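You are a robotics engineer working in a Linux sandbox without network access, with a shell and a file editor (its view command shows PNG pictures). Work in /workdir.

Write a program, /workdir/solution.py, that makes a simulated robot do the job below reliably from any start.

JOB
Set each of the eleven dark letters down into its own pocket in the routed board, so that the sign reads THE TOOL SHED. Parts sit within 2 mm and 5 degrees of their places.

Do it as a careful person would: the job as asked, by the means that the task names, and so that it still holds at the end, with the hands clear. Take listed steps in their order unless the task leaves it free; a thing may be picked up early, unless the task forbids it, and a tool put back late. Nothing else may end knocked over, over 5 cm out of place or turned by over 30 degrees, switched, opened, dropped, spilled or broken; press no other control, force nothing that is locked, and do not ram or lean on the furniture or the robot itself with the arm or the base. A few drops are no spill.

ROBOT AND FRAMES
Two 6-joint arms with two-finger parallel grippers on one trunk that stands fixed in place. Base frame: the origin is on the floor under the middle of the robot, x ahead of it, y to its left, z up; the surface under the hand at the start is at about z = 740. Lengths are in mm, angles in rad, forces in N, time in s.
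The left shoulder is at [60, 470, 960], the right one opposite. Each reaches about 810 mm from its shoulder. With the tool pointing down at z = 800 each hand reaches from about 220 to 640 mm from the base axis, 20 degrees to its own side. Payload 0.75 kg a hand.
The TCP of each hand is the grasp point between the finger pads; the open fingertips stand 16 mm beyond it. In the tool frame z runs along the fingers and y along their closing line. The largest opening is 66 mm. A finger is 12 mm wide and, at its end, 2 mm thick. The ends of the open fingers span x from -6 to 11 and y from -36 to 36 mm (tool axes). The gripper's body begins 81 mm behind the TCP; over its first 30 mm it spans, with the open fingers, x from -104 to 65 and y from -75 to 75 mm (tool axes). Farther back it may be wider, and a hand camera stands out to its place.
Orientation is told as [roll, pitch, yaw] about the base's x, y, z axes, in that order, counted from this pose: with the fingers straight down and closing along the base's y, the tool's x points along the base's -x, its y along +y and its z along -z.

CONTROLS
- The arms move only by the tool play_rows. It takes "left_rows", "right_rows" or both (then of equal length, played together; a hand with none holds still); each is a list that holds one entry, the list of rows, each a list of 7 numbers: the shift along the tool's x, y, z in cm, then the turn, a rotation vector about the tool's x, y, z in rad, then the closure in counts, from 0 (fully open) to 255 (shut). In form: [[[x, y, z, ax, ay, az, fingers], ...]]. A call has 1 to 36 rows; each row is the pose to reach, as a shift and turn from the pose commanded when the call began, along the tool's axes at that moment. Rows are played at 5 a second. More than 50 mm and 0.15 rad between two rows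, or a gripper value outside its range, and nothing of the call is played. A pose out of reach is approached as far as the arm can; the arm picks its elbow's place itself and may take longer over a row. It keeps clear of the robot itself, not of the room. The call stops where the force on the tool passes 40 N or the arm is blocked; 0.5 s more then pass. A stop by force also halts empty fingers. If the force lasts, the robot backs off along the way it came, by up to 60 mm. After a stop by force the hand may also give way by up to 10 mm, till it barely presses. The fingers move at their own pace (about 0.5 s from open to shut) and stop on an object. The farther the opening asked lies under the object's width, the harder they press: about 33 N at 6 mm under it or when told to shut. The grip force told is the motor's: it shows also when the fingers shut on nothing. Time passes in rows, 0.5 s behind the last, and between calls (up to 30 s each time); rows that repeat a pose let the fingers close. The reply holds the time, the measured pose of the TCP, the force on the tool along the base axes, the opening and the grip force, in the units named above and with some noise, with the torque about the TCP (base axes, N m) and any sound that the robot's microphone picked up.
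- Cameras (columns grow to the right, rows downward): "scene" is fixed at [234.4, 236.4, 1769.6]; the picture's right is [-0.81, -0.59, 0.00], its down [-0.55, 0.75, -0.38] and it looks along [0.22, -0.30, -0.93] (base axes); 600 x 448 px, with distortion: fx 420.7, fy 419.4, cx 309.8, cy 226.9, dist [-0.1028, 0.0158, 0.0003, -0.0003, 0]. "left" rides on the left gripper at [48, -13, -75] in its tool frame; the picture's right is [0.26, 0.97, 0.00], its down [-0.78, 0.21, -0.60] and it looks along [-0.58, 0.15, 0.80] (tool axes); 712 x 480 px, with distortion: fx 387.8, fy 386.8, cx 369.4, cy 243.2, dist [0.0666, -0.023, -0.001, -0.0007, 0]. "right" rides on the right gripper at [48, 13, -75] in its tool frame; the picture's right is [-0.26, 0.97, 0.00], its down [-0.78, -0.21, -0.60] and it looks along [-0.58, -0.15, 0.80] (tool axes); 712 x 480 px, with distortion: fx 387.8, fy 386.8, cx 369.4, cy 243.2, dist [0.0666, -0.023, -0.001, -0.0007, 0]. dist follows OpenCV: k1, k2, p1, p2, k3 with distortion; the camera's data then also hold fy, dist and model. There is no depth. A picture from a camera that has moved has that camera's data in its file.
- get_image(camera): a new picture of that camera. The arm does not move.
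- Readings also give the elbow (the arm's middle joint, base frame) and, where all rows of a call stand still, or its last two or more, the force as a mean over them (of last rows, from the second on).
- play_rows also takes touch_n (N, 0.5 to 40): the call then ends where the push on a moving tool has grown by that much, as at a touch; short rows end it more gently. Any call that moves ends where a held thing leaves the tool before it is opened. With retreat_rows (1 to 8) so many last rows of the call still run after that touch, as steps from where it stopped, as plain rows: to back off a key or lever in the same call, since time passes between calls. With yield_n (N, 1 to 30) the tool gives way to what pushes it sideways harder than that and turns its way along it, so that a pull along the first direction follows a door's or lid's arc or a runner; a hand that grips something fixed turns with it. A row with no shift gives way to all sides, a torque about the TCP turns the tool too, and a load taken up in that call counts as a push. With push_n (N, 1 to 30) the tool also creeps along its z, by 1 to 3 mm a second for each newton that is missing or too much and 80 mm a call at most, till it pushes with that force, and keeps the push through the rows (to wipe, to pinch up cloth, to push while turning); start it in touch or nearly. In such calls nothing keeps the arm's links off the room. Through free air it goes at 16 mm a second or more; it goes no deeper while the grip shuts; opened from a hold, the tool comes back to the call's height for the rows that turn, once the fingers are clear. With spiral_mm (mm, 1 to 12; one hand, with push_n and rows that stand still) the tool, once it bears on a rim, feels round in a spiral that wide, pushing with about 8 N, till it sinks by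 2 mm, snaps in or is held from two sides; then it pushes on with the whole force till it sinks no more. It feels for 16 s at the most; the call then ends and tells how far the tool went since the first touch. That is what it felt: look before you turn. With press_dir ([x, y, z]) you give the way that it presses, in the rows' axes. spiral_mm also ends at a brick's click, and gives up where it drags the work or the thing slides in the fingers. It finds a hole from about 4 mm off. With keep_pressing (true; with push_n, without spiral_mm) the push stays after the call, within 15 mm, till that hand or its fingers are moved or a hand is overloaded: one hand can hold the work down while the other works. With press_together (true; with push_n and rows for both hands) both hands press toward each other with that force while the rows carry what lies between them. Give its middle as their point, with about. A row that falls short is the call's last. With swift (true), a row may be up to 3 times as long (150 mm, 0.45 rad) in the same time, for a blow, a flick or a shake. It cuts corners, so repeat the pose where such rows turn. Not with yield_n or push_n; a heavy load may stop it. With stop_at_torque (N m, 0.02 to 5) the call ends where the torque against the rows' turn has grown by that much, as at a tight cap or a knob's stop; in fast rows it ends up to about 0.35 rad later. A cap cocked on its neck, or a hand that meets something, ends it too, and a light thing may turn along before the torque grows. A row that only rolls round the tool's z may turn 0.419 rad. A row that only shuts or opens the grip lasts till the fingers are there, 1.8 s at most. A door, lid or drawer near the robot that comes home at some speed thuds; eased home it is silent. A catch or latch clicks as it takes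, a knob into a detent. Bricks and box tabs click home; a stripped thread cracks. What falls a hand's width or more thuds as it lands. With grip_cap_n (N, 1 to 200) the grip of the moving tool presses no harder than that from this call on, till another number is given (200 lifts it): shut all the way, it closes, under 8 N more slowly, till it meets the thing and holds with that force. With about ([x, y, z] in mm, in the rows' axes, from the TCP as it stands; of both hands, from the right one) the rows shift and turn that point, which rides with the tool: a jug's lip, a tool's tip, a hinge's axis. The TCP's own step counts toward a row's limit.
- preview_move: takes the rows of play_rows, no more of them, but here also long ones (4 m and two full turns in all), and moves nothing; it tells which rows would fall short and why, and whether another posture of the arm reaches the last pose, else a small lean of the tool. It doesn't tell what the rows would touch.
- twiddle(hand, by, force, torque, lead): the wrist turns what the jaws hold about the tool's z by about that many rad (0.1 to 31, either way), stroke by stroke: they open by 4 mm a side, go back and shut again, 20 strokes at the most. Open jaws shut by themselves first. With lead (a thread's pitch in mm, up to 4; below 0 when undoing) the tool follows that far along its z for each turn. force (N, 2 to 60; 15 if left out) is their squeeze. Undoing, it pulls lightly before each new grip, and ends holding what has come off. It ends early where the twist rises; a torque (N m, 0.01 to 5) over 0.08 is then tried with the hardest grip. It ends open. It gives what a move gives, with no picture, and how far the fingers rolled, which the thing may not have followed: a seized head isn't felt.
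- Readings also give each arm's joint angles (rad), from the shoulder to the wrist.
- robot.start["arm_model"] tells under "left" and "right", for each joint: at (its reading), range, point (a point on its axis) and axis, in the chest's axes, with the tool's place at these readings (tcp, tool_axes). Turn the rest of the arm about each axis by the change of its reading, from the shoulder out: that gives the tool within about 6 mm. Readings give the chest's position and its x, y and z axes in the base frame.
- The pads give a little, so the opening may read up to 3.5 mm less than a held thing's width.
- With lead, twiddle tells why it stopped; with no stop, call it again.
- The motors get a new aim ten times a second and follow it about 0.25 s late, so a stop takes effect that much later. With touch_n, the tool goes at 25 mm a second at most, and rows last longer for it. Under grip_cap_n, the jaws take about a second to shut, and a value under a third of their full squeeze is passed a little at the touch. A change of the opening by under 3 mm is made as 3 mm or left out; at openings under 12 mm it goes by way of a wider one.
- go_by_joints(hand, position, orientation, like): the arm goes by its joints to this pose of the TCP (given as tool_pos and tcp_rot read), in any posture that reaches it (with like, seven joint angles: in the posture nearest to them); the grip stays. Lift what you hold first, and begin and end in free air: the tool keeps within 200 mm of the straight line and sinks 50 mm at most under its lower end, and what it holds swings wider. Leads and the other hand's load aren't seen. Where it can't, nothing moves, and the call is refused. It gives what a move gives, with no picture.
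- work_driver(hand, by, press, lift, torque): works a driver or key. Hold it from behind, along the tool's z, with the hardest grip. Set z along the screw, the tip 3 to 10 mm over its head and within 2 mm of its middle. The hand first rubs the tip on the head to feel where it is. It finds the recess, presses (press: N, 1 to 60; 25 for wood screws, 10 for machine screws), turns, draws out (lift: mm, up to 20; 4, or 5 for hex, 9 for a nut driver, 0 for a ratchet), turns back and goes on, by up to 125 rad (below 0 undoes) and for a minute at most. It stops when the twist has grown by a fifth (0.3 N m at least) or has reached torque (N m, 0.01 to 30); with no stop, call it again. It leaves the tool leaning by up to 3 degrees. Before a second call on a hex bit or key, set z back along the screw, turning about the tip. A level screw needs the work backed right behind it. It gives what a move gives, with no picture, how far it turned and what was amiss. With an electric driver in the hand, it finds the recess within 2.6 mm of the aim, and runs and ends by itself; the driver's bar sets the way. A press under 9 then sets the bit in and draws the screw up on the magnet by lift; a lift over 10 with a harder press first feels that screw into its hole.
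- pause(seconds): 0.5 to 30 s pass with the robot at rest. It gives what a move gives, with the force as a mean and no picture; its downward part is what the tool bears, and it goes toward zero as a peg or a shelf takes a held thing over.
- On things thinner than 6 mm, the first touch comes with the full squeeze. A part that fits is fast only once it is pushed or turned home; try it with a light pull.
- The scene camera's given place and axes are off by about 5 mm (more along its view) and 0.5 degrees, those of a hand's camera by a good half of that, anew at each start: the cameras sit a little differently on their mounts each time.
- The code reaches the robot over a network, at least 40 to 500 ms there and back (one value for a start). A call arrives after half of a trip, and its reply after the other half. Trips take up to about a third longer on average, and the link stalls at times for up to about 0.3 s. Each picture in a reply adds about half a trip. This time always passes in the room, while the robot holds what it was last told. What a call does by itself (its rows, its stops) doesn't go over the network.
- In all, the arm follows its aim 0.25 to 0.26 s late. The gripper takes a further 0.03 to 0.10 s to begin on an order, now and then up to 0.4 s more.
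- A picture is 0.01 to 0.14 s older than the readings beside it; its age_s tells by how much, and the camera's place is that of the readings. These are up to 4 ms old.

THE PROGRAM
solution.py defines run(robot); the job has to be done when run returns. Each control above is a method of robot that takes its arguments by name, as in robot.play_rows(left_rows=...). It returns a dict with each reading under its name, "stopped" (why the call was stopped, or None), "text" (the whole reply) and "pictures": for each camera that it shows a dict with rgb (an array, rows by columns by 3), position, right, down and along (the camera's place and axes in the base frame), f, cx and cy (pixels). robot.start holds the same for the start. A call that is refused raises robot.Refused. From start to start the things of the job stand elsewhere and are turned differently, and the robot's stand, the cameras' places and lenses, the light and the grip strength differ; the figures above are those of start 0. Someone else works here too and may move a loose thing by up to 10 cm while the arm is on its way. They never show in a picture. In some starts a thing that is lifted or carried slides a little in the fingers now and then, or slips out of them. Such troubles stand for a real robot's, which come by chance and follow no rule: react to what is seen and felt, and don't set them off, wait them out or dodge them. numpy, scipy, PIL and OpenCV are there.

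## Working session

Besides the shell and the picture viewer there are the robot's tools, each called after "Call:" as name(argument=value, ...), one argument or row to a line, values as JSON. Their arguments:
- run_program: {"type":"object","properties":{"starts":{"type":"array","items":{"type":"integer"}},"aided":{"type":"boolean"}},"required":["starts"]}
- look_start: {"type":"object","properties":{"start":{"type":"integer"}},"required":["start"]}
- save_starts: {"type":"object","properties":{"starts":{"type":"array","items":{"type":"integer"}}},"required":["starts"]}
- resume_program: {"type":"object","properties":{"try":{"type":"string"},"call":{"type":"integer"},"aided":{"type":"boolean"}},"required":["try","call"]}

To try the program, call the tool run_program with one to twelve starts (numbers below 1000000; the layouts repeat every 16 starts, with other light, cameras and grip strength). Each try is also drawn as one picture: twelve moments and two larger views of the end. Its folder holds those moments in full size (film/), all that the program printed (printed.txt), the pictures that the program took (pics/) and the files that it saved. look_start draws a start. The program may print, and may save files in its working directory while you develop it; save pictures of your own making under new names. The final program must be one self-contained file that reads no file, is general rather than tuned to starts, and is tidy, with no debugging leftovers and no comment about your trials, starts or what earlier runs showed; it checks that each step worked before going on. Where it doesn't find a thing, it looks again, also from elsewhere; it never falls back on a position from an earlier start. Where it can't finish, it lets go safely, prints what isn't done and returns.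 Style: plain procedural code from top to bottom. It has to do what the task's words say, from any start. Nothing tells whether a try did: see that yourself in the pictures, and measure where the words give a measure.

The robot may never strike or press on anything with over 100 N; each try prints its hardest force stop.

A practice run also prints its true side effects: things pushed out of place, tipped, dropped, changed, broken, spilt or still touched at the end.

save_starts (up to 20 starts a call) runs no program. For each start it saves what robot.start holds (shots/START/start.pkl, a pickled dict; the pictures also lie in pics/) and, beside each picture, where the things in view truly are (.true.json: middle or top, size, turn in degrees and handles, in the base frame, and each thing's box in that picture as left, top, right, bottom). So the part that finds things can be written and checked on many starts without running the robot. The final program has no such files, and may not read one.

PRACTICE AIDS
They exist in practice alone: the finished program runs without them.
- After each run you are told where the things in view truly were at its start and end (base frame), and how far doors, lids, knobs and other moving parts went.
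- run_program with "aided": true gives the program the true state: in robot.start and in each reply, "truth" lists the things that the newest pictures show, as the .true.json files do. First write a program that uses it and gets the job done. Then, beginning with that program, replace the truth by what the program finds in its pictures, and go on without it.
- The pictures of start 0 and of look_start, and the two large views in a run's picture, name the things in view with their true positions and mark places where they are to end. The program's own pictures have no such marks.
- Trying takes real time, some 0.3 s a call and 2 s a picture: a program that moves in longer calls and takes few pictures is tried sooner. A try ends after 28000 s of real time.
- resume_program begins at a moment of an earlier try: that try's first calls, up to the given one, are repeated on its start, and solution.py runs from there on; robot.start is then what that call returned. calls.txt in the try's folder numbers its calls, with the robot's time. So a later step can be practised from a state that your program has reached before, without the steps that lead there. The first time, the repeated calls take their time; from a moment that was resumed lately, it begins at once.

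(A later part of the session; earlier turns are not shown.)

```bash
cd /workdir && cat src/a_geom.py src/b_cam.py src/c_board.py src/d_arm.py
```

```text
"""Sets eleven letters into the pockets of a routed board, so that it reads THE TOOL SHED.

Poses are 4 x 4 matrices in the base frame; lengths are in mm.
"""
import contextlib
import itertools

import cv2
import numpy as np
from scipy.ndimage import map_coordinates
from scipy.spatial.transform import Rotation

# ---------------------------------------------------------------- the things of the job

TABLE_Z = 740.0
THICK = 18.0            # of the letters and of the board
POCKET_DEPTH = 6.0
PLAY = 0.4              # between a letter and the wall of its pocket
ROUNDING = 0.2          # a letter's edges show this much inside its outline

# Outlines about a letter's middle, with the material to the left of each edge.
OUTLINES = {
    "T": [[(-4.5, -23), (4.5, -23), (4.5, 14), (16, 14), (16, 23), (-16, 23), (-16, 14), (-4.5, 14)]],
    "H": [[(-16, -23), (-7, -23), (-7, -4.5), (7, -4.5), (7, -23), (16, -23), (16, 23), (7, 23),
           (7, 4.5), (-7, 4.5), (-7, 23), (-16, 23)]],
    "E": [[(-16, -23), (16, -23), (16, -14), (-7, -14), (-7, -4.5), (10, -4.5), (10, 4.5), (-7, 4.5),
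           (-7, 14), (16, 14), (16, 23), (-16, 23)]],
    "L": [[(-16, -23), (16, -23), (16, -14), (-7, -14), (-7, 23), (-16, 23)]],
    "S": [[(-16, -23), (9, -23), (16, -16), (16, -2.5), (9, 4.5), (-7, 4.5), (-7, 14), (16, 14), (16, 23),
           (-9, 23), (-16, 16), (-16, 2.5), (-9, -4.5), (7, -4.5), (7, -14), (-16, -14)]],
    "O": [[(-8, -23), (8, -23), (16, -15), (16, 15), (8, 23), (-8, 23), (-16, 15), (-16, -15)],
          [(-7, -11), (-7, 11), (-4, 14), (4, 14), (7, 11), (7, -11), (4, -14), (-4, -14)]],
    "D": [[(-16, -23), (5, -23), (16, -12), (16, 12), (5, 23), (-16, 23)],
          [(-7, 14), (1, 14), (7, 8), (7, -8), (1, -14), (-7, -14)]],
}
HALF_TURN_ALIKE = "HOS"

# The pockets in reading order, about the middle of the board's top.
POCKETS = [("T", -143, 36), ("H", -99, 36), ("E", -55, 36),
           ("T", 11, 36), ("O", 55, 36), ("O", 99, 36), ("L", 143, 36),
           ("S", -66, -36), ("H", -22, -36), ("E", 22, -36), ("D", 66, -36)]
BOARD_RIM = [(-178, -90), (178, -90), (190, -78), (190, 78), (178, 90), (-178, 90), (-190, 78), (-190, -78)]
DIAMONDS = [[(x - 22, -36), (x, -44), (x + 22, -36), (x, -28)] for x in (-118, 118)]
BRACKETS = [[(u * x, v * y) for x, y in ((156, 88), (176, 88), (188, 76), (188, 56), (209, 56), (209, 109), (156, 109))]
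            for u in (-1, 1) for v in (-1, 1)]
BORDER = (178.5, 78.5)  # half sizes of the printed border line, which is 2 mm wide


# ---------------------------------------------------------------- poses

def turn(vector):
    return cv2.Rodrigues(np.asarray(vector, float))[0]


def turn_of(R):
    return Rotation.from_matrix(R).as_rotvec()


def frame(p=(0, 0, 0), R=np.eye(3)):
    T = np.eye(4)
    T[:3, :3], T[:3, 3] = R, p
    return T


def flat(x, y, z, yaw):
    return frame((x, y, z), turn((0, 0, yaw)))


def inverse(T):
    return frame(-T[:3, :3].T @ T[:3, 3], T[:3, :3].T)


def carry(T, points):
    return np.asarray(points, float) @ T[:3, :3].T + T[:3, 3]


def moved(T, step):
    """T shifted by step[:3] and turned about its own origin by step[3:], in the base's axes."""
    return frame(T[:3, 3] + step[:3], turn(step[3:]) @ T[:3, :3])


def raised(T, height):
    return frame(T[:3, 3] + (0, 0, height), T[:3, :3])


def step_between(A, B):
    return np.concatenate([B[:3, 3] - A[:3, 3], turn_of(B[:3, :3] @ A[:3, :3].T)])


def yaw_of(T):
    return np.arctan2(T[1, 0], T[0, 0])


def tilt_of(T):
    return np.arccos(np.clip(T[2, 2], -1, 1))


def levelled(T):
    return flat(*T[:3, 3], yaw_of(T))


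def unit(v):
    return v / np.maximum(np.linalg.norm(v, axis=-1, keepdims=True), 1e-9)


def sides_of(loops):
    """Starts and ends of all edges of some closed outlines."""
    loops = [np.array(loop, float) for loop in loops]
    return np.vstack(loops), np.vstack([np.roll(loop, -1, 0) for loop in loops])


def points_along(starts, ends, spacing, margin):
    """Points spread over straight edges, each with its edge's direction and number."""
    points, ways, numbers = [], [], []
    for number, (a, b) in enumerate(zip(starts, ends)):
        length = np.linalg.norm(b - a)
        count = max(1, int(round((length - 2 * margin) / spacing)))
        for s in margin + (np.arange(count) + 0.5) * (length - 2 * margin) / count:
            points.append(a + (b - a) * s / length)
            ways.append((b - a) / length)
            numbers.append(number)
    return np.array(points), np.array(ways), np.array(numbers)


def at_height(points, z):
    return np.column_stack([points, np.full(len(points), float(z))])


# ---------------------------------------------------------------- cameras and edge fitting

def camera_pose(picture):
    u, _, vt = np.linalg.svd(np.array([picture["right"], picture["down"], picture["along"]], float).T)
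    return frame(picture["position"], u @ vt)


def make_view(picture, pose):
    """A picture with its lens, its pose and the mask of the pixels that show the room."""
    rgb = np.asarray(picture["rgb"], np.float32)
    r, g, b = np.moveaxis(cv2.GaussianBlur(rgb, (0, 0), 0.8), 2, 0)
    return {"pose": pose, "rgb": rgb,
            "focal": np.array([picture["f"], picture.get("fy", picture["f"])], float),
            "centre": np.array([picture["cx"], picture["cy"]], float),
            "dist": np.array(picture.get("dist", np.zeros(5)), float),
            "grey": cv2.GaussianBlur(rgb[..., :2].mean(2), (0, 0), 0.7),
            "tints": [(r + g + b) / 3, 1.2 * (r - g), 1.2 * (g - b)],
            "free": np.ones(rgb.shape[:2], np.uint8)}


def without(view, mask):
    return dict(view, free=view["free"] & (mask == 0))


def project(view, points):
    q = (np.asarray(points, float) - view["pose"][:3, 3]) @ view["pose"][:3, :3]
    depth = np.maximum(q[..., 2], 1.0)
    x, y = q[..., 0] / depth, q[..., 1] / depth
    k1, k2, p1, p2, k3 = view["dist"]
    r2 = np.minimum(x * x + y * y, 2.0)
    gain = 1 + r2 * (k1 + r2 * (k2 + r2 * k3))
    bent = np.stack([x * gain + 2 * p1 * x * y + p2 * (r2 + 2 * x * x),
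                     y * gain + p1 * (r2 + 2 * y * y) + 2 * p2 * x * y], -1)
    return np.where(q[..., 2:] > 1.0, bent * view["focal"] + view["centre"], -1e4)


def on_plane(view, pixel, z):
    """Where the ray through a pixel meets a level plane, or None."""
    lens = np.array([[view["focal"][0], 0, view["centre"][0]], [0, view["focal"][1], view["centre"][1]], [0, 0, 1]])
    x, y = cv2.undistortPoints(np.array([[pixel]], float), lens, view["dist"]).ravel()
    ray = view["pose"][:3, :3] @ (x, y, 1)
    if ray[2] > -0.05:
        return None
    return view["pose"][:3, 3] + ray * (z - view["pose"][2, 3]) / ray[2]


def sample(image, pixels):
    return map_coordinates(image, [pixels[..., 1], pixels[..., 0]], order=1, mode="nearest")


def within(mask, pixels):
    """Which pixels lie inside the picture and on the mask."""
    x, y = np.rint(pixels[..., 0]).astype(int), np.rint(pixels[..., 1]).astype(int)
    inside = (x >= 1) & (y >= 1) & (x < mask.shape[1] - 1) & (y < mask.shape[0] - 1)
    return inside & (mask[np.clip(y, 0, mask.shape[0] - 1), np.clip(x, 0, mask.shape[1] - 1)] > 0)


def paint_hull(mask, pixels, value):
    corners = np.rint(np.clip(pixels, -5000, 5000) * 8).astype(np.int32)
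    cv2.fillConvexPoly(mask, cv2.convexHull(corners), value, shift=3)


def edge_geometry(view, points, ways, pivot):
    """Pixels of edge points, the normals there (to the right of the edge, seen from the camera),
    and how far the edges move along them for a step of the thing about the pivot."""
    pixels = project(view, points)
    slope = np.stack([project(view, points + 0.05 * axis) - pixels for axis in np.eye(3)], -1) / 0.05
    along = unit(np.einsum("nij,nj->ni", slope, ways))
    normals = np.column_stack([-along[:, 1], along[:, 0]])
    pull = np.einsum("ni,nij->nj", normals, slope)
    return pixels, normals, np.hstack([pull, np.cross(points - pivot, pull)])


def best_peaks(strength, offsets, reach):
    """The offset and height of the best peak in each row, with a liking for near ones."""
    inner = strength[:, 1:-1]
    peaks = (inner >= strength[:, :-2]) & (inner > strength[:, 2:])
    liking = np.where(peaks, inner, 0) * np.exp(-0.5 * (offsets[1:-1] / reach) ** 2)
    rows, at = np.arange(len(strength)), liking.argmax(1) + 1
    before, top, after = strength[rows, at - 1], strength[rows, at], strength[rows, at + 1]
    fine = np.clip(0.5 * (before - after) / np.minimum(before - 2 * top + after, -1e-9), -1, 1)
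    return offsets[at] + fine * (offsets[1] - offsets[0]), np.where(liking.max(1) > 0, top, 0)


def find_bright_edges(view, pixels, normals, reach):
    """Offsets to edges that get brighter along their normals, and weights for them."""
    offsets = np.arange(-reach - 1.5, reach + 1.51, 0.5)
    profile = sample(view["grey"], pixels[:, None] + offsets[:, None] * normals[:, None])
    rise = (profile[:, 4:] - profile[:, :-4]) / (profile.max(1, keepdims=True) + 10)
    found, height = best_peaks(rise, offsets[2:-2], reach)
    return found, np.clip((height - 0.06) / 0.1, 0, 1)


def robust_step(rows, offsets, weights, scale, stiffness, strayed):
    """The step that brings edges to where they were found; a spring holds it near the first guess."""
    step = np.zeros(rows.shape[1])
    for sharpness in (0.3, 0.6, 1, 1, 1):
        w = weights / (1 + (sharpness * (offsets - rows @ step) / scale) ** 2) ** 2 / scale ** 2
        step = np.linalg.solve((rows.T * w) @ rows + stiffness, rows.T @ (w * offsets) - stiffness @ strayed)
    return step


def fit_edges(views, pose, edges_at, finder, reaches, stiffness):
    """Moves a thing's pose till its edges lie on those of the pictures.

    Returns the pose, the share of the edge points that found their edge, and their number.
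    """
    first, share, count = pose, 0.0, 0
    for reach in reaches:
        parts = []
        for view in views:
            points, ways = edges_at(view, pose)
            pixels, normals, rows = edge_geometry(view, carry(pose, points), ways @ pose[:3, :3].T, pose[:3, 3])
            seen = within(view["free"], pixels + reach * normals) & within(view["free"], pixels - reach * normals)
            parts.append((rows[seen], *finder(view, pixels[seen], normals[seen], reach)))
        rows, offsets, weights = (np.concatenate(part) for part in zip(*parts))
        count = len(rows)
        if count < 10:
            return pose, 0.0, count
        step = robust_step(rows, offsets, weights, 0.35 * reach, stiffness, step_between(first, pose))
        pose = moved(pose, step)
        share = float(np.mean(weights * np.exp(-0.5 * ((offsets - rows @ step) / 0.7) ** 2)))
    return pose, share, count


def springs(shift, angle):
    return np.diag(1 / np.concatenate([np.broadcast_to(shift, 3), np.radians(np.broadcast_to(angle, 3))]) ** 2)


# ---------------------------------------------------------------- seeing the board

def board_edges():
    """Edge points of the board's top, with the darker side to their left."""
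    loops = [np.array(loop) + (x, y) for kind, x, y in POCKETS for loop in OUTLINES[kind]]
    points, ways, _ = points_along(*sides_of(loops), 2.5, 1.2)
    parts = [(points + PLAY * np.column_stack([ways[:, 1], -ways[:, 0]]), ways),
             points_along(*sides_of(DIAMONDS), 2.5, 3)[:2],
             points_along(*sides_of([BOARD_RIM[::-1]]), 6, 3)[:2]]
    for grown, order in ((1, 1), (-1, -1)):
        loop = np.array([(-1, -1), (1, -1), (1, 1), (-1, 1)])[::order] * (np.array(BORDER) + grown)
        parts.append(points_along(*sides_of([loop]), 6, 14)[:2])
    return tuple(at_height(np.vstack(part), 0) for part in zip(*parts))


BOARD_EDGES = board_edges()


def band_pass(image, mask, cell):
    def blurred(width):
        return (cv2.GaussianBlur(image * mask, (0, 0), width / cell)
                / (cv2.GaussianBlur(mask, (0, 0), width / cell) + 1e-3))
    return (blurred(2.0) - blurred(9.0)) * mask


def board_pattern(cell):
    """The board's light and dark as a plan, with so many mm to a pixel."""
    half = np.array([204, 104]) // cell
    plan = np.zeros(2 * half[::-1] + 1, np.uint8)

    def fill(loops, value):
        corners = [np.rint((np.array(loop) / cell + half) * 8).astype(np.int32) for loop in loops]
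        cv2.fillPoly(plan, corners, value, cv2.LINE_AA, 3)

    fill([BOARD_RIM], 255)
    fill(DIAMONDS, 0)
    for kind, x, y in POCKETS:
        fill([np.array(loop) + (x, y) for loop in OUTLINES[kind]], 0)
    return band_pass(plan.astype(np.float32), np.ones(plan.shape, np.float32), cell), half


def search_board(view, guess, reach, turns, cell=2):
    """The level pose within reach of a guess at which the board's plan matches best, and how well."""
    pattern, half = board_pattern(cell)
    extra = int(reach // cell)
    u, v = np.meshgrid(*[np.arange(-h - extra, h + extra + 1) * float(cell) for h in half])
    grid = np.stack([u, v, 0 * u], -1)
    light = np.log(view["grey"] + 15)
    best, best_pose = -1.0, guess
    for angle in turns:
        pose = guess @ flat(0, 0, 0, angle)
        pixels = project(view, carry(pose, grid))
        mask = within(view["free"], pixels).astype(np.float32)
        plan = band_pass(cv2.remap(light, pixels.astype(np.float32), None, cv2.INTER_LINEAR), mask, cell)
        plan = np.clip(plan, -0.4, 0.4)
        match = cv2.matchTemplate(plan, pattern, cv2.TM_CCORR)
        wanted = cv2.matchTemplate(mask, pattern ** 2, cv2.TM_CCORR) + 0.03 * (pattern ** 2).sum()
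        present = cv2.matchTemplate(plan ** 2, np.ones_like(pattern), cv2.TM_CCORR) + 1.0
        _, score, _, (i, j) = cv2.minMaxLoc(match / np.sqrt(wanted * present))
        if score > best:
            best, best_pose = score, pose @ frame(((i - extra) * cell, (j - extra) * cell, 0))
    return best_pose, best


def fit_board(view, guess, edges, stiffness):
    return fit_edges([view], guess, lambda *_: edges, find_bright_edges, (10, 8, 6, 4, 3, 2, 2), stiffness)


# ---------------------------------------------------------------- the arms' geometry

SHOULDERS = {"left": np.array([60.0, 470.0, 960.0]), "right": np.array([60.0, -470.0, 960.0])}
UPPER_ARM, UPPER_ARM_BEND, FOREARM, HAND = 305.85, 0.196, 300.0, 199.8
JOINT_LOW = np.array([-2.0, -1.7, 0.30, -2.9, 0.25, -2.9])
JOINT_HIGH = np.array([2.0, 1.22, 3.0, 2.9, 2.1, 2.9])
FINGERS_DOWN = np.diag([-1.0, 1.0, -1.0])
TIP = np.array([2.6, 0.0, 16.0])    # the point between the fingertips, in the tool's frame
FULL_GAP = 66.0

# How far the joints' zeros, the arm's base and the tool may lie from where they are read.
ERROR_SPREAD = np.array([0.015, 0.006, 0.008, 0.04, 0.03, 0.05] + [15] * 3 + [0.006, 0.006, 0.03]
                        + [1] * 3 + [0.005] * 3)


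def about_y(angle):
    c, s = np.cos(angle), np.sin(angle)
    return np.array([[c, 0, s], [0, 1, 0], [-s, 0, c]])


def about_z(angle):
    c, s = np.cos(angle), np.sin(angle)
    return np.array([[c, -s, 0], [s, c, 0], [0, 0, 1]])


def elbow_of(side, q):
    return SHOULDERS[side] + UPPER_ARM * about_z(q[0]) @ about_y(q[1] + UPPER_ARM_BEND)[:, 2]


def tool_of(side, q):
    """The tool's pose by the six joint angles."""
    fore = about_z(q[0]) @ about_y(q[1] + q[2])
    R = fore @ about_z(q[3]) @ about_y(q[4]) @ about_z(q[5])
    return frame(elbow_of(side, q) + FOREARM * fore[:, 2] + HAND * R[:, 2], R)


def joints_of(side, T):
    """The joint angles for a pose of the tool, elbow up; out of reach the arm is stretched."""
    wrist = T[:3, 3] - HAND * T[:3, 2] - SHOULDERS[side]
    bend = np.arccos(np.clip((wrist @ wrist - UPPER_ARM ** 2 - FOREARM ** 2) / (2 * UPPER_ARM * FOREARM), -1, 1))
    swing = np.arctan2(wrist[1], wrist[0])
    lift = (np.arctan2(np.hypot(wrist[0], wrist[1]), wrist[2]) - UPPER_ARM_BEND
            - np.arctan2(FOREARM * np.sin(bend), UPPER_ARM + FOREARM * np.cos(bend)))
    M = (about_z(swing) @ about_y(lift + bend + UPPER_ARM_BEND)).T @ T[:3, :3]
    return np.array([swing, lift, bend + UPPER_ARM_BEND, np.arctan2(M[1, 2], M[0, 2]),
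                     np.arccos(np.clip(M[2, 2], -1, 1)), np.arctan2(M[2, 1], -M[2, 0])])


def read_tool(reading, side):
    R = Rotation.from_euler("xyz", reading[side + "_tcp_rot"]).as_matrix() @ FINGERS_DOWN
    return frame(reading[side + "_tool_pos"], R)


def mounting_errors(errors):
    middle = np.array([450.0, 0.0, TABLE_Z])
    base = frame(middle + errors[6:9], turn(errors[9:12])) @ frame(-middle)
    return base, frame(errors[12:15], turn(errors[15:18]))


def true_tool(side, q, errors):
    """Where the tool truly is when the joints read q."""
    base, tool = mounting_errors(errors)
    return base @ tool_of(side, q + errors[:6]) @ tool


def joints_for(arm, T):
    """What the joints read when the tool truly is at T."""
    base, tool = mounting_errors(arm["errors"])
    return joints_of(arm["side"], inverse(base) @ T @ inverse(tool)) - arm["errors"][:6]


def reach_margin(arm, T):
    q = joints_for(arm, T)
    return min((q - JOINT_LOW).min(), (JOINT_HIGH - q).min())


def learn_errors(arm, q, seen_tool, spread):
    """Adds a sighting of the tool's true pose to the arm's calibration, and fits that anew."""
    arm["sightings"].append((q, seen_tool, spread * np.array([1, 1, 1, 0.004, 0.004, 0.004])))
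    errors = arm["errors"]
    for _ in range(2):
        normal, pull = np.diag(ERROR_SPREAD ** -2.0), -errors / ERROR_SPREAD ** 2
        for joints, seen, sigma in arm["sightings"]:
            now = true_tool(arm["side"], joints, errors)
            rows = np.array([step_between(now, true_tool(arm["side"], joints, errors + nudge))
                             for nudge in np.eye(18) * 1e-4]) / 1e-4 / sigma
            miss = step_between(now, seen) / sigma
            weight = 1 / (1 + miss @ miss / 200) if len(arm["sightings"]) > 6 else 1
            normal, pull = normal + weight * rows @ rows.T, pull + weight * rows @ miss
        errors = errors + np.linalg.solve(normal, pull)
    arm["errors"] = errors
```

```bash
cd /workdir && cat src/e_fingers.py src/f_letters.py src/g_motion.py
```

```text
# ---------------------------------------------------------------- seeing the fingers

# A finger in the tool's frame, with y counted outward from its tip's inner face.
FINGER_HULLS = [np.array([(-2.3, 0, 16), (7.5, 0, 16), (7.5, 2.1, 16), (-26.2, 6.6, -50), (-26.2, 32, -50),
                          (19, 26.6, -40), (22, 5.6, -40), (15, 6.6, -58)]),
                np.array([(30, 6, -46), (30, 45, -46), (36, 7, -56), (36, 45, -56), (0, 6, -50), (0, 45, -50)])]
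FINGER_EDGES = (np.array([(-22.6, 5.6, -40), (-2.3, 0, 16), (7.5, 2.1, 16)]),
                np.array([(-2.3, 0, 16), (7.5, 0, 16), (13.8, 15.7, -15)]))


def on_finger(points, sign, gap):
    return (points + (0, gap / 2, 0)) * (1, sign, 1)


def finger_mask(view, mount, gap, margin):
    """The pixels that the fingers leave free."""
    mask = np.ones(view["free"].shape, np.uint8)
    for sign in (-1, 1):
        for hull in FINGER_HULLS:
            paint_hull(mask, project(dict(view, pose=mount), on_finger(hull, sign, gap)), 0)
    return cv2.erode(mask, np.ones((2 * margin + 1,) * 2, np.uint8))


def finger_edges(gap):
    """Points on the fingers' outlines as the camera sees them, with the finger to their left."""
    points, ways, _ = points_along(*FINGER_EDGES, 1.5, 1.0)
    return (np.vstack([on_finger(points, sign, gap) for sign in (-1, 1)]),
            np.vstack([ways * (1, sign, 1) * -sign for sign in (-1, 1)]))


def fit_mount(views, gaps, mount):
    """The camera's pose in the tool's frame, from pictures of the fingers before a light ground.

    Returns it with the share of the fingers' outline that was found.
    """
    views, edges = [dict(view, pose=mount) for view in views], [finger_edges(gap) for gap in gaps]
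    steps = np.arange(-10, 10.1, 1.25)
    shifts = np.stack(np.meshgrid(steps, steps, steps * 1.4), -1).reshape(-1, 3)
    score = 0
    for view, (points, ways) in zip(views, edges):
        normals = edge_geometry(view, points, ways, TIP)[1]
        pixels, light = project(view, points + shifts[:, None]), np.log(view["grey"] + 10)
        contrast = sample(light, pixels + 5 * normals) - sample(light, pixels - 5 * normals)
        score = score + np.clip(contrast, -0.8, 0.8).mean(1)
    tool, share = frame(TIP + shifts[score.argmax()]), 0.0
    for reach in (8, 6, 4, 3, 2, 2):
        parts = []
        for view, (points, ways) in zip(views, edges):
            pixels, normals, rows = edge_geometry(view, carry(tool, points - TIP), ways @ tool[:3, :3].T, tool[:3, 3])
            seen = within(np.ones_like(view["free"]), pixels)
            parts.append((rows[seen], *find_bright_edges(view, pixels[seen], normals[seen], reach)))
        rows, offsets, weights = (np.concatenate(part) for part in zip(*parts))
        step = robust_step(rows, offsets, weights, 0.35 * reach, springs(5, 0.1), step_between(frame(TIP), tool))
        tool = moved(tool, step)
        share = float(np.mean(weights * (np.abs(offsets - rows @ step) < 1)))
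    return inverse(tool @ frame(-TIP)) @ mount, share


# ---------------------------------------------------------------- seeing the letters

def letter_model(kind):
    """A letter's outline edges, and points on all edges of the solid."""
    starts, ends = sides_of(OUTLINES[kind])
    points, ways, _ = points_along(starts, ends, 2.0, 0.8)
    befores = np.vstack([np.roll(loop, 1, 0) for loop in OUTLINES[kind]])
    corner_ways = unit(unit(ends - starts) + unit(starts - befores))
    heights = np.linspace(-6.5, 6.5, 6)
    outward = np.vstack([ways, ways] + [corner_ways] * len(heights))[:, ::-1] * (1, -1)
    points = np.vstack([at_height(points, THICK / 2), at_height(points, -THICK / 2)]
                       + [at_height(starts, z) for z in heights])
    return {"starts": starts, "ends": ends, "outward": outward, "points": points - ROUNDING * at_height(outward, 0),
            "ways": np.vstack([at_height(ways, 0)] * 2 + [np.tile((0, 0, 1.0), (len(starts) * len(heights), 1))]),
            "corners": np.vstack([at_height(starts, THICK / 2), at_height(starts, -THICK / 2)])}


MODELS = {kind: letter_model(kind) for kind in OUTLINES}


def cross2(a, b):
    return a[..., 0] * b[..., 1] - a[..., 1] * b[..., 0]


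def visible_edges(view, kind, pose):
    """The points on a letter's edges that the letter itself doesn't hide."""
    model = MODELS[kind]
    points = model["points"]
    rays = carry(inverse(pose), view["pose"][:3, 3]) - points
    walls = (model["ends"] - model["starts"])[None]
    to_wall = model["starts"][None] - (points[:, :2] + (ROUNDING + 0.05) * model["outward"])[:, None]
    slant = cross2(rays[:, None], walls) + 1e-9
    on_ray, on_wall = cross2(to_wall, walls) / slant, cross2(to_wall, rays[:, None]) / slant
    height = points[:, 2:] + on_ray * rays[:, 2:]
    hidden = ((on_ray > 0) & (on_wall >= 0) & (on_wall <= 1) & (np.abs(height) < THICK / 2)).any(1)
    return points[~hidden], model["ways"][~hidden]


def paint_letter(mask, kind, pixels, value=1):
    """Paints a letter's silhouette from the pixels of its corners."""
    corners = np.rint(np.clip(pixels, -5000, 5000) * 8).astype(np.int32).reshape(2, -1, 2)
    loops = np.split(corners, np.cumsum([len(loop) for loop in OUTLINES[kind]])[:-1], 1)
    cv2.fillPoly(mask, [np.ascontiguousarray(loop[0]) for loop in loops], value, shift=3)
    for top, bottom in loops:
        for wall in np.stack([top, np.roll(top, -1, 0), np.roll(bottom, -1, 0), bottom], 1):
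            cv2.fillConvexPoly(mask, wall, value, shift=3)


def silhouette(view, kind, pose):
    mask = np.zeros_like(view["free"])
    pixels = project(view, carry(pose, MODELS[kind]["corners"]))
    if pixels.min() > -5000:
        paint_letter(mask, kind, pixels)
    return mask


def silhouettes(view, letters):
    mask = np.zeros_like(view["free"])
    for letter in letters:
        mask |= silhouette(view, letter["kind"], letter["pose"])
    return mask


def grown(mask, margin):
    return cv2.dilate(mask, cv2.getStructuringElement(cv2.MORPH_ELLIPSE, (2 * margin + 1,) * 2))


def find_colour_edges(view, pixels, normals, reach):
    """Offsets to edges of any kind in brightness or colour, and weights for them."""
    offsets = np.arange(-reach - 1.5, reach + 1.51, 0.5)
    across = pixels[:, None] + offsets[:, None] * normals[:, None]
    spots = across + np.array([-1.5, 0, 1.5])[:, None, None, None] * (normals[:, ::-1] * (1, -1))[:, None]
    profile = np.array([sample(tint, spots).mean(0) for tint in view["tints"]])
    change = np.linalg.norm(profile[..., 4:] - profile[..., :-4], axis=0) / (profile[0].mean(1, keepdims=True) + 15)
    found, height = best_peaks(change, offsets[2:-2], reach)
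    return found, np.clip((height - 0.035) / 0.06, 0, 1)


def fit_letter(views, kind, guess, reaches, stiffness, lowest=-THICK):
    """Fits a letter by its edges, down to a height in its own frame."""
    def edges_at(view, pose):
        points, ways = visible_edges(view, kind, pose)
        return points[points[:, 2] > lowest], ways[points[:, 2] > lowest]
    return fit_edges(views, guess, edges_at, find_colour_edges, reaches, stiffness)


def in_pixels(view, pose, lengths):
    return [max(2, round(length * pixels_per_mm(view, pose[:3, 3]))) for length in lengths]


def hues(view):
    light = np.log(cv2.GaussianBlur(view["rgb"], (0, 0), 1.5) + 4)
    return np.stack([light[..., 0] - light[..., 1], light[..., 1] - light[..., 2], light[..., 1]], -1)


def letter_likeness(view, table_hue):
    """From -1 for table or board to 1 for a letter, which is less yellow; 0 on the fingers."""
    red, yellow, light = np.moveaxis(hues(view) - table_hue, 2, 0)
    matt, glossy = red - 0.4 * yellow - 0.007 * light - 0.047, red - yellow - 0.06
    evidence = np.maximum(matt, glossy) / 0.025 - 20 * np.clip(light - 0.15, 0, 1)
    return (np.clip(evidence, -1, 1) * view["free"]).astype(np.float32)


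def pixels_per_mm(view, point):
    return view["focal"][0] / max(20.0, (point - view["pose"][:3, 3]) @ view["pose"][:3, 2])


def match_silhouettes(view, likeness, spot, floor, shapes, reach):
    """Poses at which the silhouettes of the shapes cover most letter pixels near a spot on a level floor.

    A shape is a kind of letter with the attitude that it rests in.
    """
    zoom = 1.0 / pixels_per_mm(view, spot)
    middle, half = project(view, spot), 42
    size = 2 * (half + reach) + 1
    warp = np.column_stack([np.eye(2) * zoom, half + reach - zoom * middle])
    patch = cv2.warpAffine(cv2.GaussianBlur(likeness, (0, 0), 0.4 / zoom), warp, (size, size))
    matches = []
    for kind, attitude in shapes:
        corners = MODELS[kind]["corners"] @ attitude.T
        z = floor - corners[:, 2].min()
        centre = on_plane(view, middle, z)
        if centre is None:
            continue
        alike = kind in HALF_TURN_ALIKE and abs(attitude[2, 2]) > 0.9
        yaws = np.radians(np.arange(0, 180 if alike else 360, 10))
        scores, places = [], []
        for yaw in yaws:
            stamp = np.zeros((2 * half + 1,) * 2, np.float32)
            paint_letter(stamp, kind, (project(view, corners @ about_z(yaw).T + centre) - middle) * zoom + half)
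            _, score, _, place = cv2.minMaxLoc(cv2.matchTemplate(patch, stamp, cv2.TM_CCORR))
            scores.append(score)
            places.append(on_plane(view, middle + (np.array(place) - reach) / zoom, z))
        for i, score in enumerate(scores):
            if score >= max(scores[i - 1], scores[(i + 1) % len(scores)]) and places[i] is not None:
                matches.append((score, kind, frame(places[i], about_z(yaws[i]) @ attitude)))
    return sorted(matches, key=lambda match: -match[0])


def judge_letter(view, likeness, kind, guess, stiffness):
    """Fits a letter near a guess and tells how well it explains the picture."""
    scale, telling = pixels_per_mm(view, guess[:3, 3]), likeness != 0
    pose, share, _ = fit_letter([view], kind, guess, in_pixels(view, guess, (3, 2.2, 1.5, 1, 0.7, 0.5)), stiffness)
    inside = silhouette(view, kind, pose)
    covered = likeness[(inside > 0) & telling]
    rim = likeness[(grown(inside, int(3 * scale) + 2) > grown(inside, 1)) & telling]
    fill = covered.mean() if len(covered) else -1.0
    spill = np.clip(rim, 0, 1).mean() if len(rim) else 1.0
    seen = within(view["free"], project(view, carry(pose, MODELS[kind]["points"]))).mean()
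    return {"kind": kind, "pose": pose, "fill": fill, "scale": scale, "seen": seen, "score": share + 0.5 * fill - spill}


RESTING, LOOSE = springs((8, 8, 0.4), (0.2, 0.2, 10)), springs(8, 12)


def identify(view, likeness, spot, reach):
    """The letter that, lying face up on the table, best explains the picture near a spot; or None."""
    matches = match_silhouettes(view, likeness, spot, TABLE_Z, [(kind, np.eye(3)) for kind in OUTLINES], reach)
    fits = [judge_letter(without(view, likeness == 0), likeness, kind, pose, RESTING)
            for score, kind, pose in matches[:14] if score > max(60, 0.7 * matches[0][0])]
    return max(fits, key=lambda fit: fit["score"], default=None)


def symmetries(kind):
    """The turns that leave a letter looking the same."""
    turns = [np.eye(3)]
    if kind in HALF_TURN_ALIKE:
        turns.append(np.diag([-1.0, -1.0, 1.0]))
    if kind in "THO":
        turns.append(np.diag([-1.0, 1.0, -1.0]))
    if kind in "EDHO":
        turns.append(np.diag([1.0, -1.0, -1.0]))
    return [frame(R=R) for R in turns]


def nearest_alike(kind, pose, goal):
    """Of the poses in which a letter looks the same, the one nearest to a goal."""
    return min((pose @ same for same in symmetries(kind)), key=lambda alike: np.linalg.norm(step_between(alike, goal)[3:]))


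def face_up(kind, pose):
    return max((pose @ same for same in symmetries(kind)), key=lambda alike: round(alike[2, 2], 3))


def misfit(kind, pose, goal):
    """How far a letter is from a pose, in mm and in rad."""
    step = step_between(nearest_alike(kind, pose, goal), goal)
    return np.linalg.norm(step[:3]), np.linalg.norm(step[3:])


def attitudes_of(kind):
    """All the ways in which a letter may lie or lean, in coarse steps."""
    attitudes = []
    for tilt, count in zip(np.linspace(0, np.pi, 9), (1, 8, 12, 16, 16, 16, 12, 8, 1)):
        for way in np.arange(count) * 2 * np.pi / count:
            R = about_y(tilt) @ about_z(way)
            if not any(np.allclose(R[2] @ same[:3, :3], other[2]) for same in symmetries(kind) for other in attitudes):
                attitudes.append(R)
    return attitudes


def identify_fallen(sights, kind, floor):
    """The pose in any attitude at which a letter best explains several views, with its score.

    A sight is a view, its map of letter-like pixels and the letter's rough place in it.
    """
    views, shapes, guesses = [view for view, _, _ in sights], [(kind, R) for R in attitudes_of(kind)], []
    for view, likeness, spot in sights:
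        poses = [pose for _, _, pose in match_silhouettes(view, likeness, spot, floor, shapes, 18)[:50]]
        fits = sorted((judge_letter(view, likeness, kind, pose, LOOSE) for pose in poses), key=lambda fit: -fit["score"])
        guesses += [fit["pose"] for fit in fits[:10]]
    fits = [(-1.0, None)]
    for pose in guesses:
        pose = fit_letter(views, kind, pose, in_pixels(views[0], pose, (6, 4, 3, 2, 1.5, 1, 1)), LOOSE)[0]
        scores = [judge_letter(view, likeness, kind, pose, springs(0.5, 0.3))["score"] for view, likeness, _ in sights]
        fits.append((np.mean(scores), pose))
    return max(fits, key=lambda fit: fit[0])


# ---------------------------------------------------------------- moving an arm

def sag(q):
    """How far their weight pulls the joints beyond their aims."""
    swing = about_z(q[0])
    fore = swing @ about_y(q[1] + q[2])
    fingers = tool_of("left", q)[:3, 2]
    upper, lower, hand = np.sin(q[1] + UPPER_ARM_BEND), np.sin(q[1] + q[2]), fingers @ swing[:, 0]
    torque = np.cross(fingers, (0, 0, -1))
    return 1e-3 * np.array([0, 13.5 * upper + 16 * lower + 4 * hand, 7 * lower + 2 * hand,
                            9.5 * torque @ fore[:, 2], 6.8 * torque @ (fore @ about_z(q[3]))[:, 1], 0])


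def friction(q):
    """How far an aim has to lead a joint before that moves."""
    return 1e-3 * np.array([2.5, 8 + 13 * abs(np.sin(q[1] + UPPER_ARM_BEND)), 8, 2.5, 4, 4.5])


def take_reading(arm, reply):
    side = arm["side"]
    arm["q"] = joints_of(side, read_tool(reply, side))
    arm["gap"] = reply[side + "_finger_gap"]
    arm["force"] = np.array(reply[side + "_ft_force"], float)


def new_arm(start, side):
    arm = {"side": side, "out": 1 if side == "left" else -1, "errors": np.zeros(18), "sightings": [],
           "mount": inverse(read_tool(start, side)) @ camera_pose(start["pictures"][side]),
           "closure": 0, "held": None, "table_hue": None, "viewpoints": []}
    take_reading(arm, start)
    return arm


def tool_now(arm):
    return true_tool(arm["side"], arm["q"], arm["errors"])


def go_by_joints(robot, arm, aim):
    """Goes to joint aims in free air. Afterwards the commanded pose is known again."""
    T = tool_of(arm["side"], aim)
    angles = Rotation.from_matrix(T[:3, :3] @ FINGERS_DOWN).as_euler("xyz")
    like = np.insert(aim * ([-1, 1, 1, -1, 1, -1] if arm["side"] == "left" else 1), 2, 0)
    reply = robot.go_by_joints(hand=arm["side"], position=T[:3, 3].tolist(), orientation=angles.tolist(),
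                               like=like.tolist())
    take_reading(arm, reply)
    arm.update(aim=aim, bias=np.zeros(6), astray=bool(reply["stopped"]))


def play(robot, arm, aims, **options):
    """Plays joint aims as rows; returns why the robot stopped early, or None."""
    side, path = arm["side"], [arm["aim"]]
    for aim in aims:
        poses = [tool_of(side, q) for q in np.linspace(path[-1], aim, 5)]
        steps = 4 * np.array([step_between(a, b) for a, b in zip(poses, poses[1:])])
        count = 1 + int(max(np.linalg.norm(steps[:, :3], axis=1).max() / 45, np.linalg.norm(steps[:, 3:], axis=1).max() / 0.135))
        path.extend(np.linspace(path[-1], aim, count + 1)[1:])
    for first in range(1, len(path), 36):
        back = inverse(tool_of(side, arm["aim"]))
        steps = [back @ tool_of(side, aim) for aim in path[first:first + 36]]
        rows = [[*(step[:3, 3] / 10).tolist(), *turn_of(step[:3, :3]).tolist(), arm["closure"]] for step in steps]
        reply = robot.play_rows(**{side + "_rows": [rows]}, **options)
        take_reading(arm, reply)
        if reply["stopped"]:
            if arm["held"]:
                take_reading(arm, robot.pause(seconds=0.5))
            arm.update(aim=arm["q"], astray=True)
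            return reply["stopped"]
        arm["aim"] = path[first + len(rows) - 1]
    return None


def follow(robot, arm, path):
    """Leads the joints along a path, against their sag and their friction."""
    way = np.clip((arm["aim"] - arm["q"] + sag(arm["q"]) - arm["bias"]) / friction(arm["q"]), -1, 1)
    start, aims = arm["q"], []
    for before, q in zip([start] + list(path), path):
        way = np.clip(way + (q - before) / (0.001, 0.0005, 0.003, 0.002, 0.002, 0.002), -1, 1)
        aims.append(q - sag(q) + friction(q) * way + arm["bias"])
    stopped = play(robot, arm, aims)
    if not stopped:
        miss = np.clip(path[-1] - arm["q"], -0.012, 0.012)
        arm["bias"] = np.clip(0.9 * arm["bias"] + miss * (0.4, 0.6, 0.3, 0.3, 0.3, 0.3), -0.02, 0.02)
    return stopped


def straight_path(arm, start, goal, pace):
    """Joint angles along a straight way of the tool, with so many mm to a row."""
    step = step_between(start, goal)
    count = 1 + int(max(np.linalg.norm(step[:3]) / pace, np.linalg.norm(step[3:]) / 0.1))
    return [joints_for(arm, moved(start, step * k / count)) for k in range(1, count + 1)]


def go_straight(robot, arm, goal, pace):
    return follow(robot, arm, straight_path(arm, tool_now(arm), goal, pace))


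def settle(robot, arm, goal, slack, tries):
    """Corrects till the tool is within a slack (mm along x, y and z, and rad) of a goal."""
    for _ in range(tries):
        miss = step_between(tool_now(arm), goal)
        if (np.abs(miss[:3]) < slack[:3]).all() and (np.abs(miss[3:]) < slack[3:]).all():
            return True
        if go_straight(robot, arm, goal, 5):
            return False
    return False


def closure_for(gap):
    return int(np.clip(round(255 * (1 - gap / FULL_GAP)), 0, 255))


def set_gap(robot, arm, gap):
    arm["closure"] = closure_for(gap)
    play(robot, arm, [arm["aim"]] * 2)


def look(robot, arm):
    """A view from the hand's camera, placed by the arm's calibration."""
    picture = robot.get_image(camera=arm["side"])["pictures"][arm["side"]]
    view = make_view(picture, tool_now(arm) @ arm["mount"])
    view["free"] = finger_mask(view, arm["mount"], arm["gap"], 4)
    return view
```

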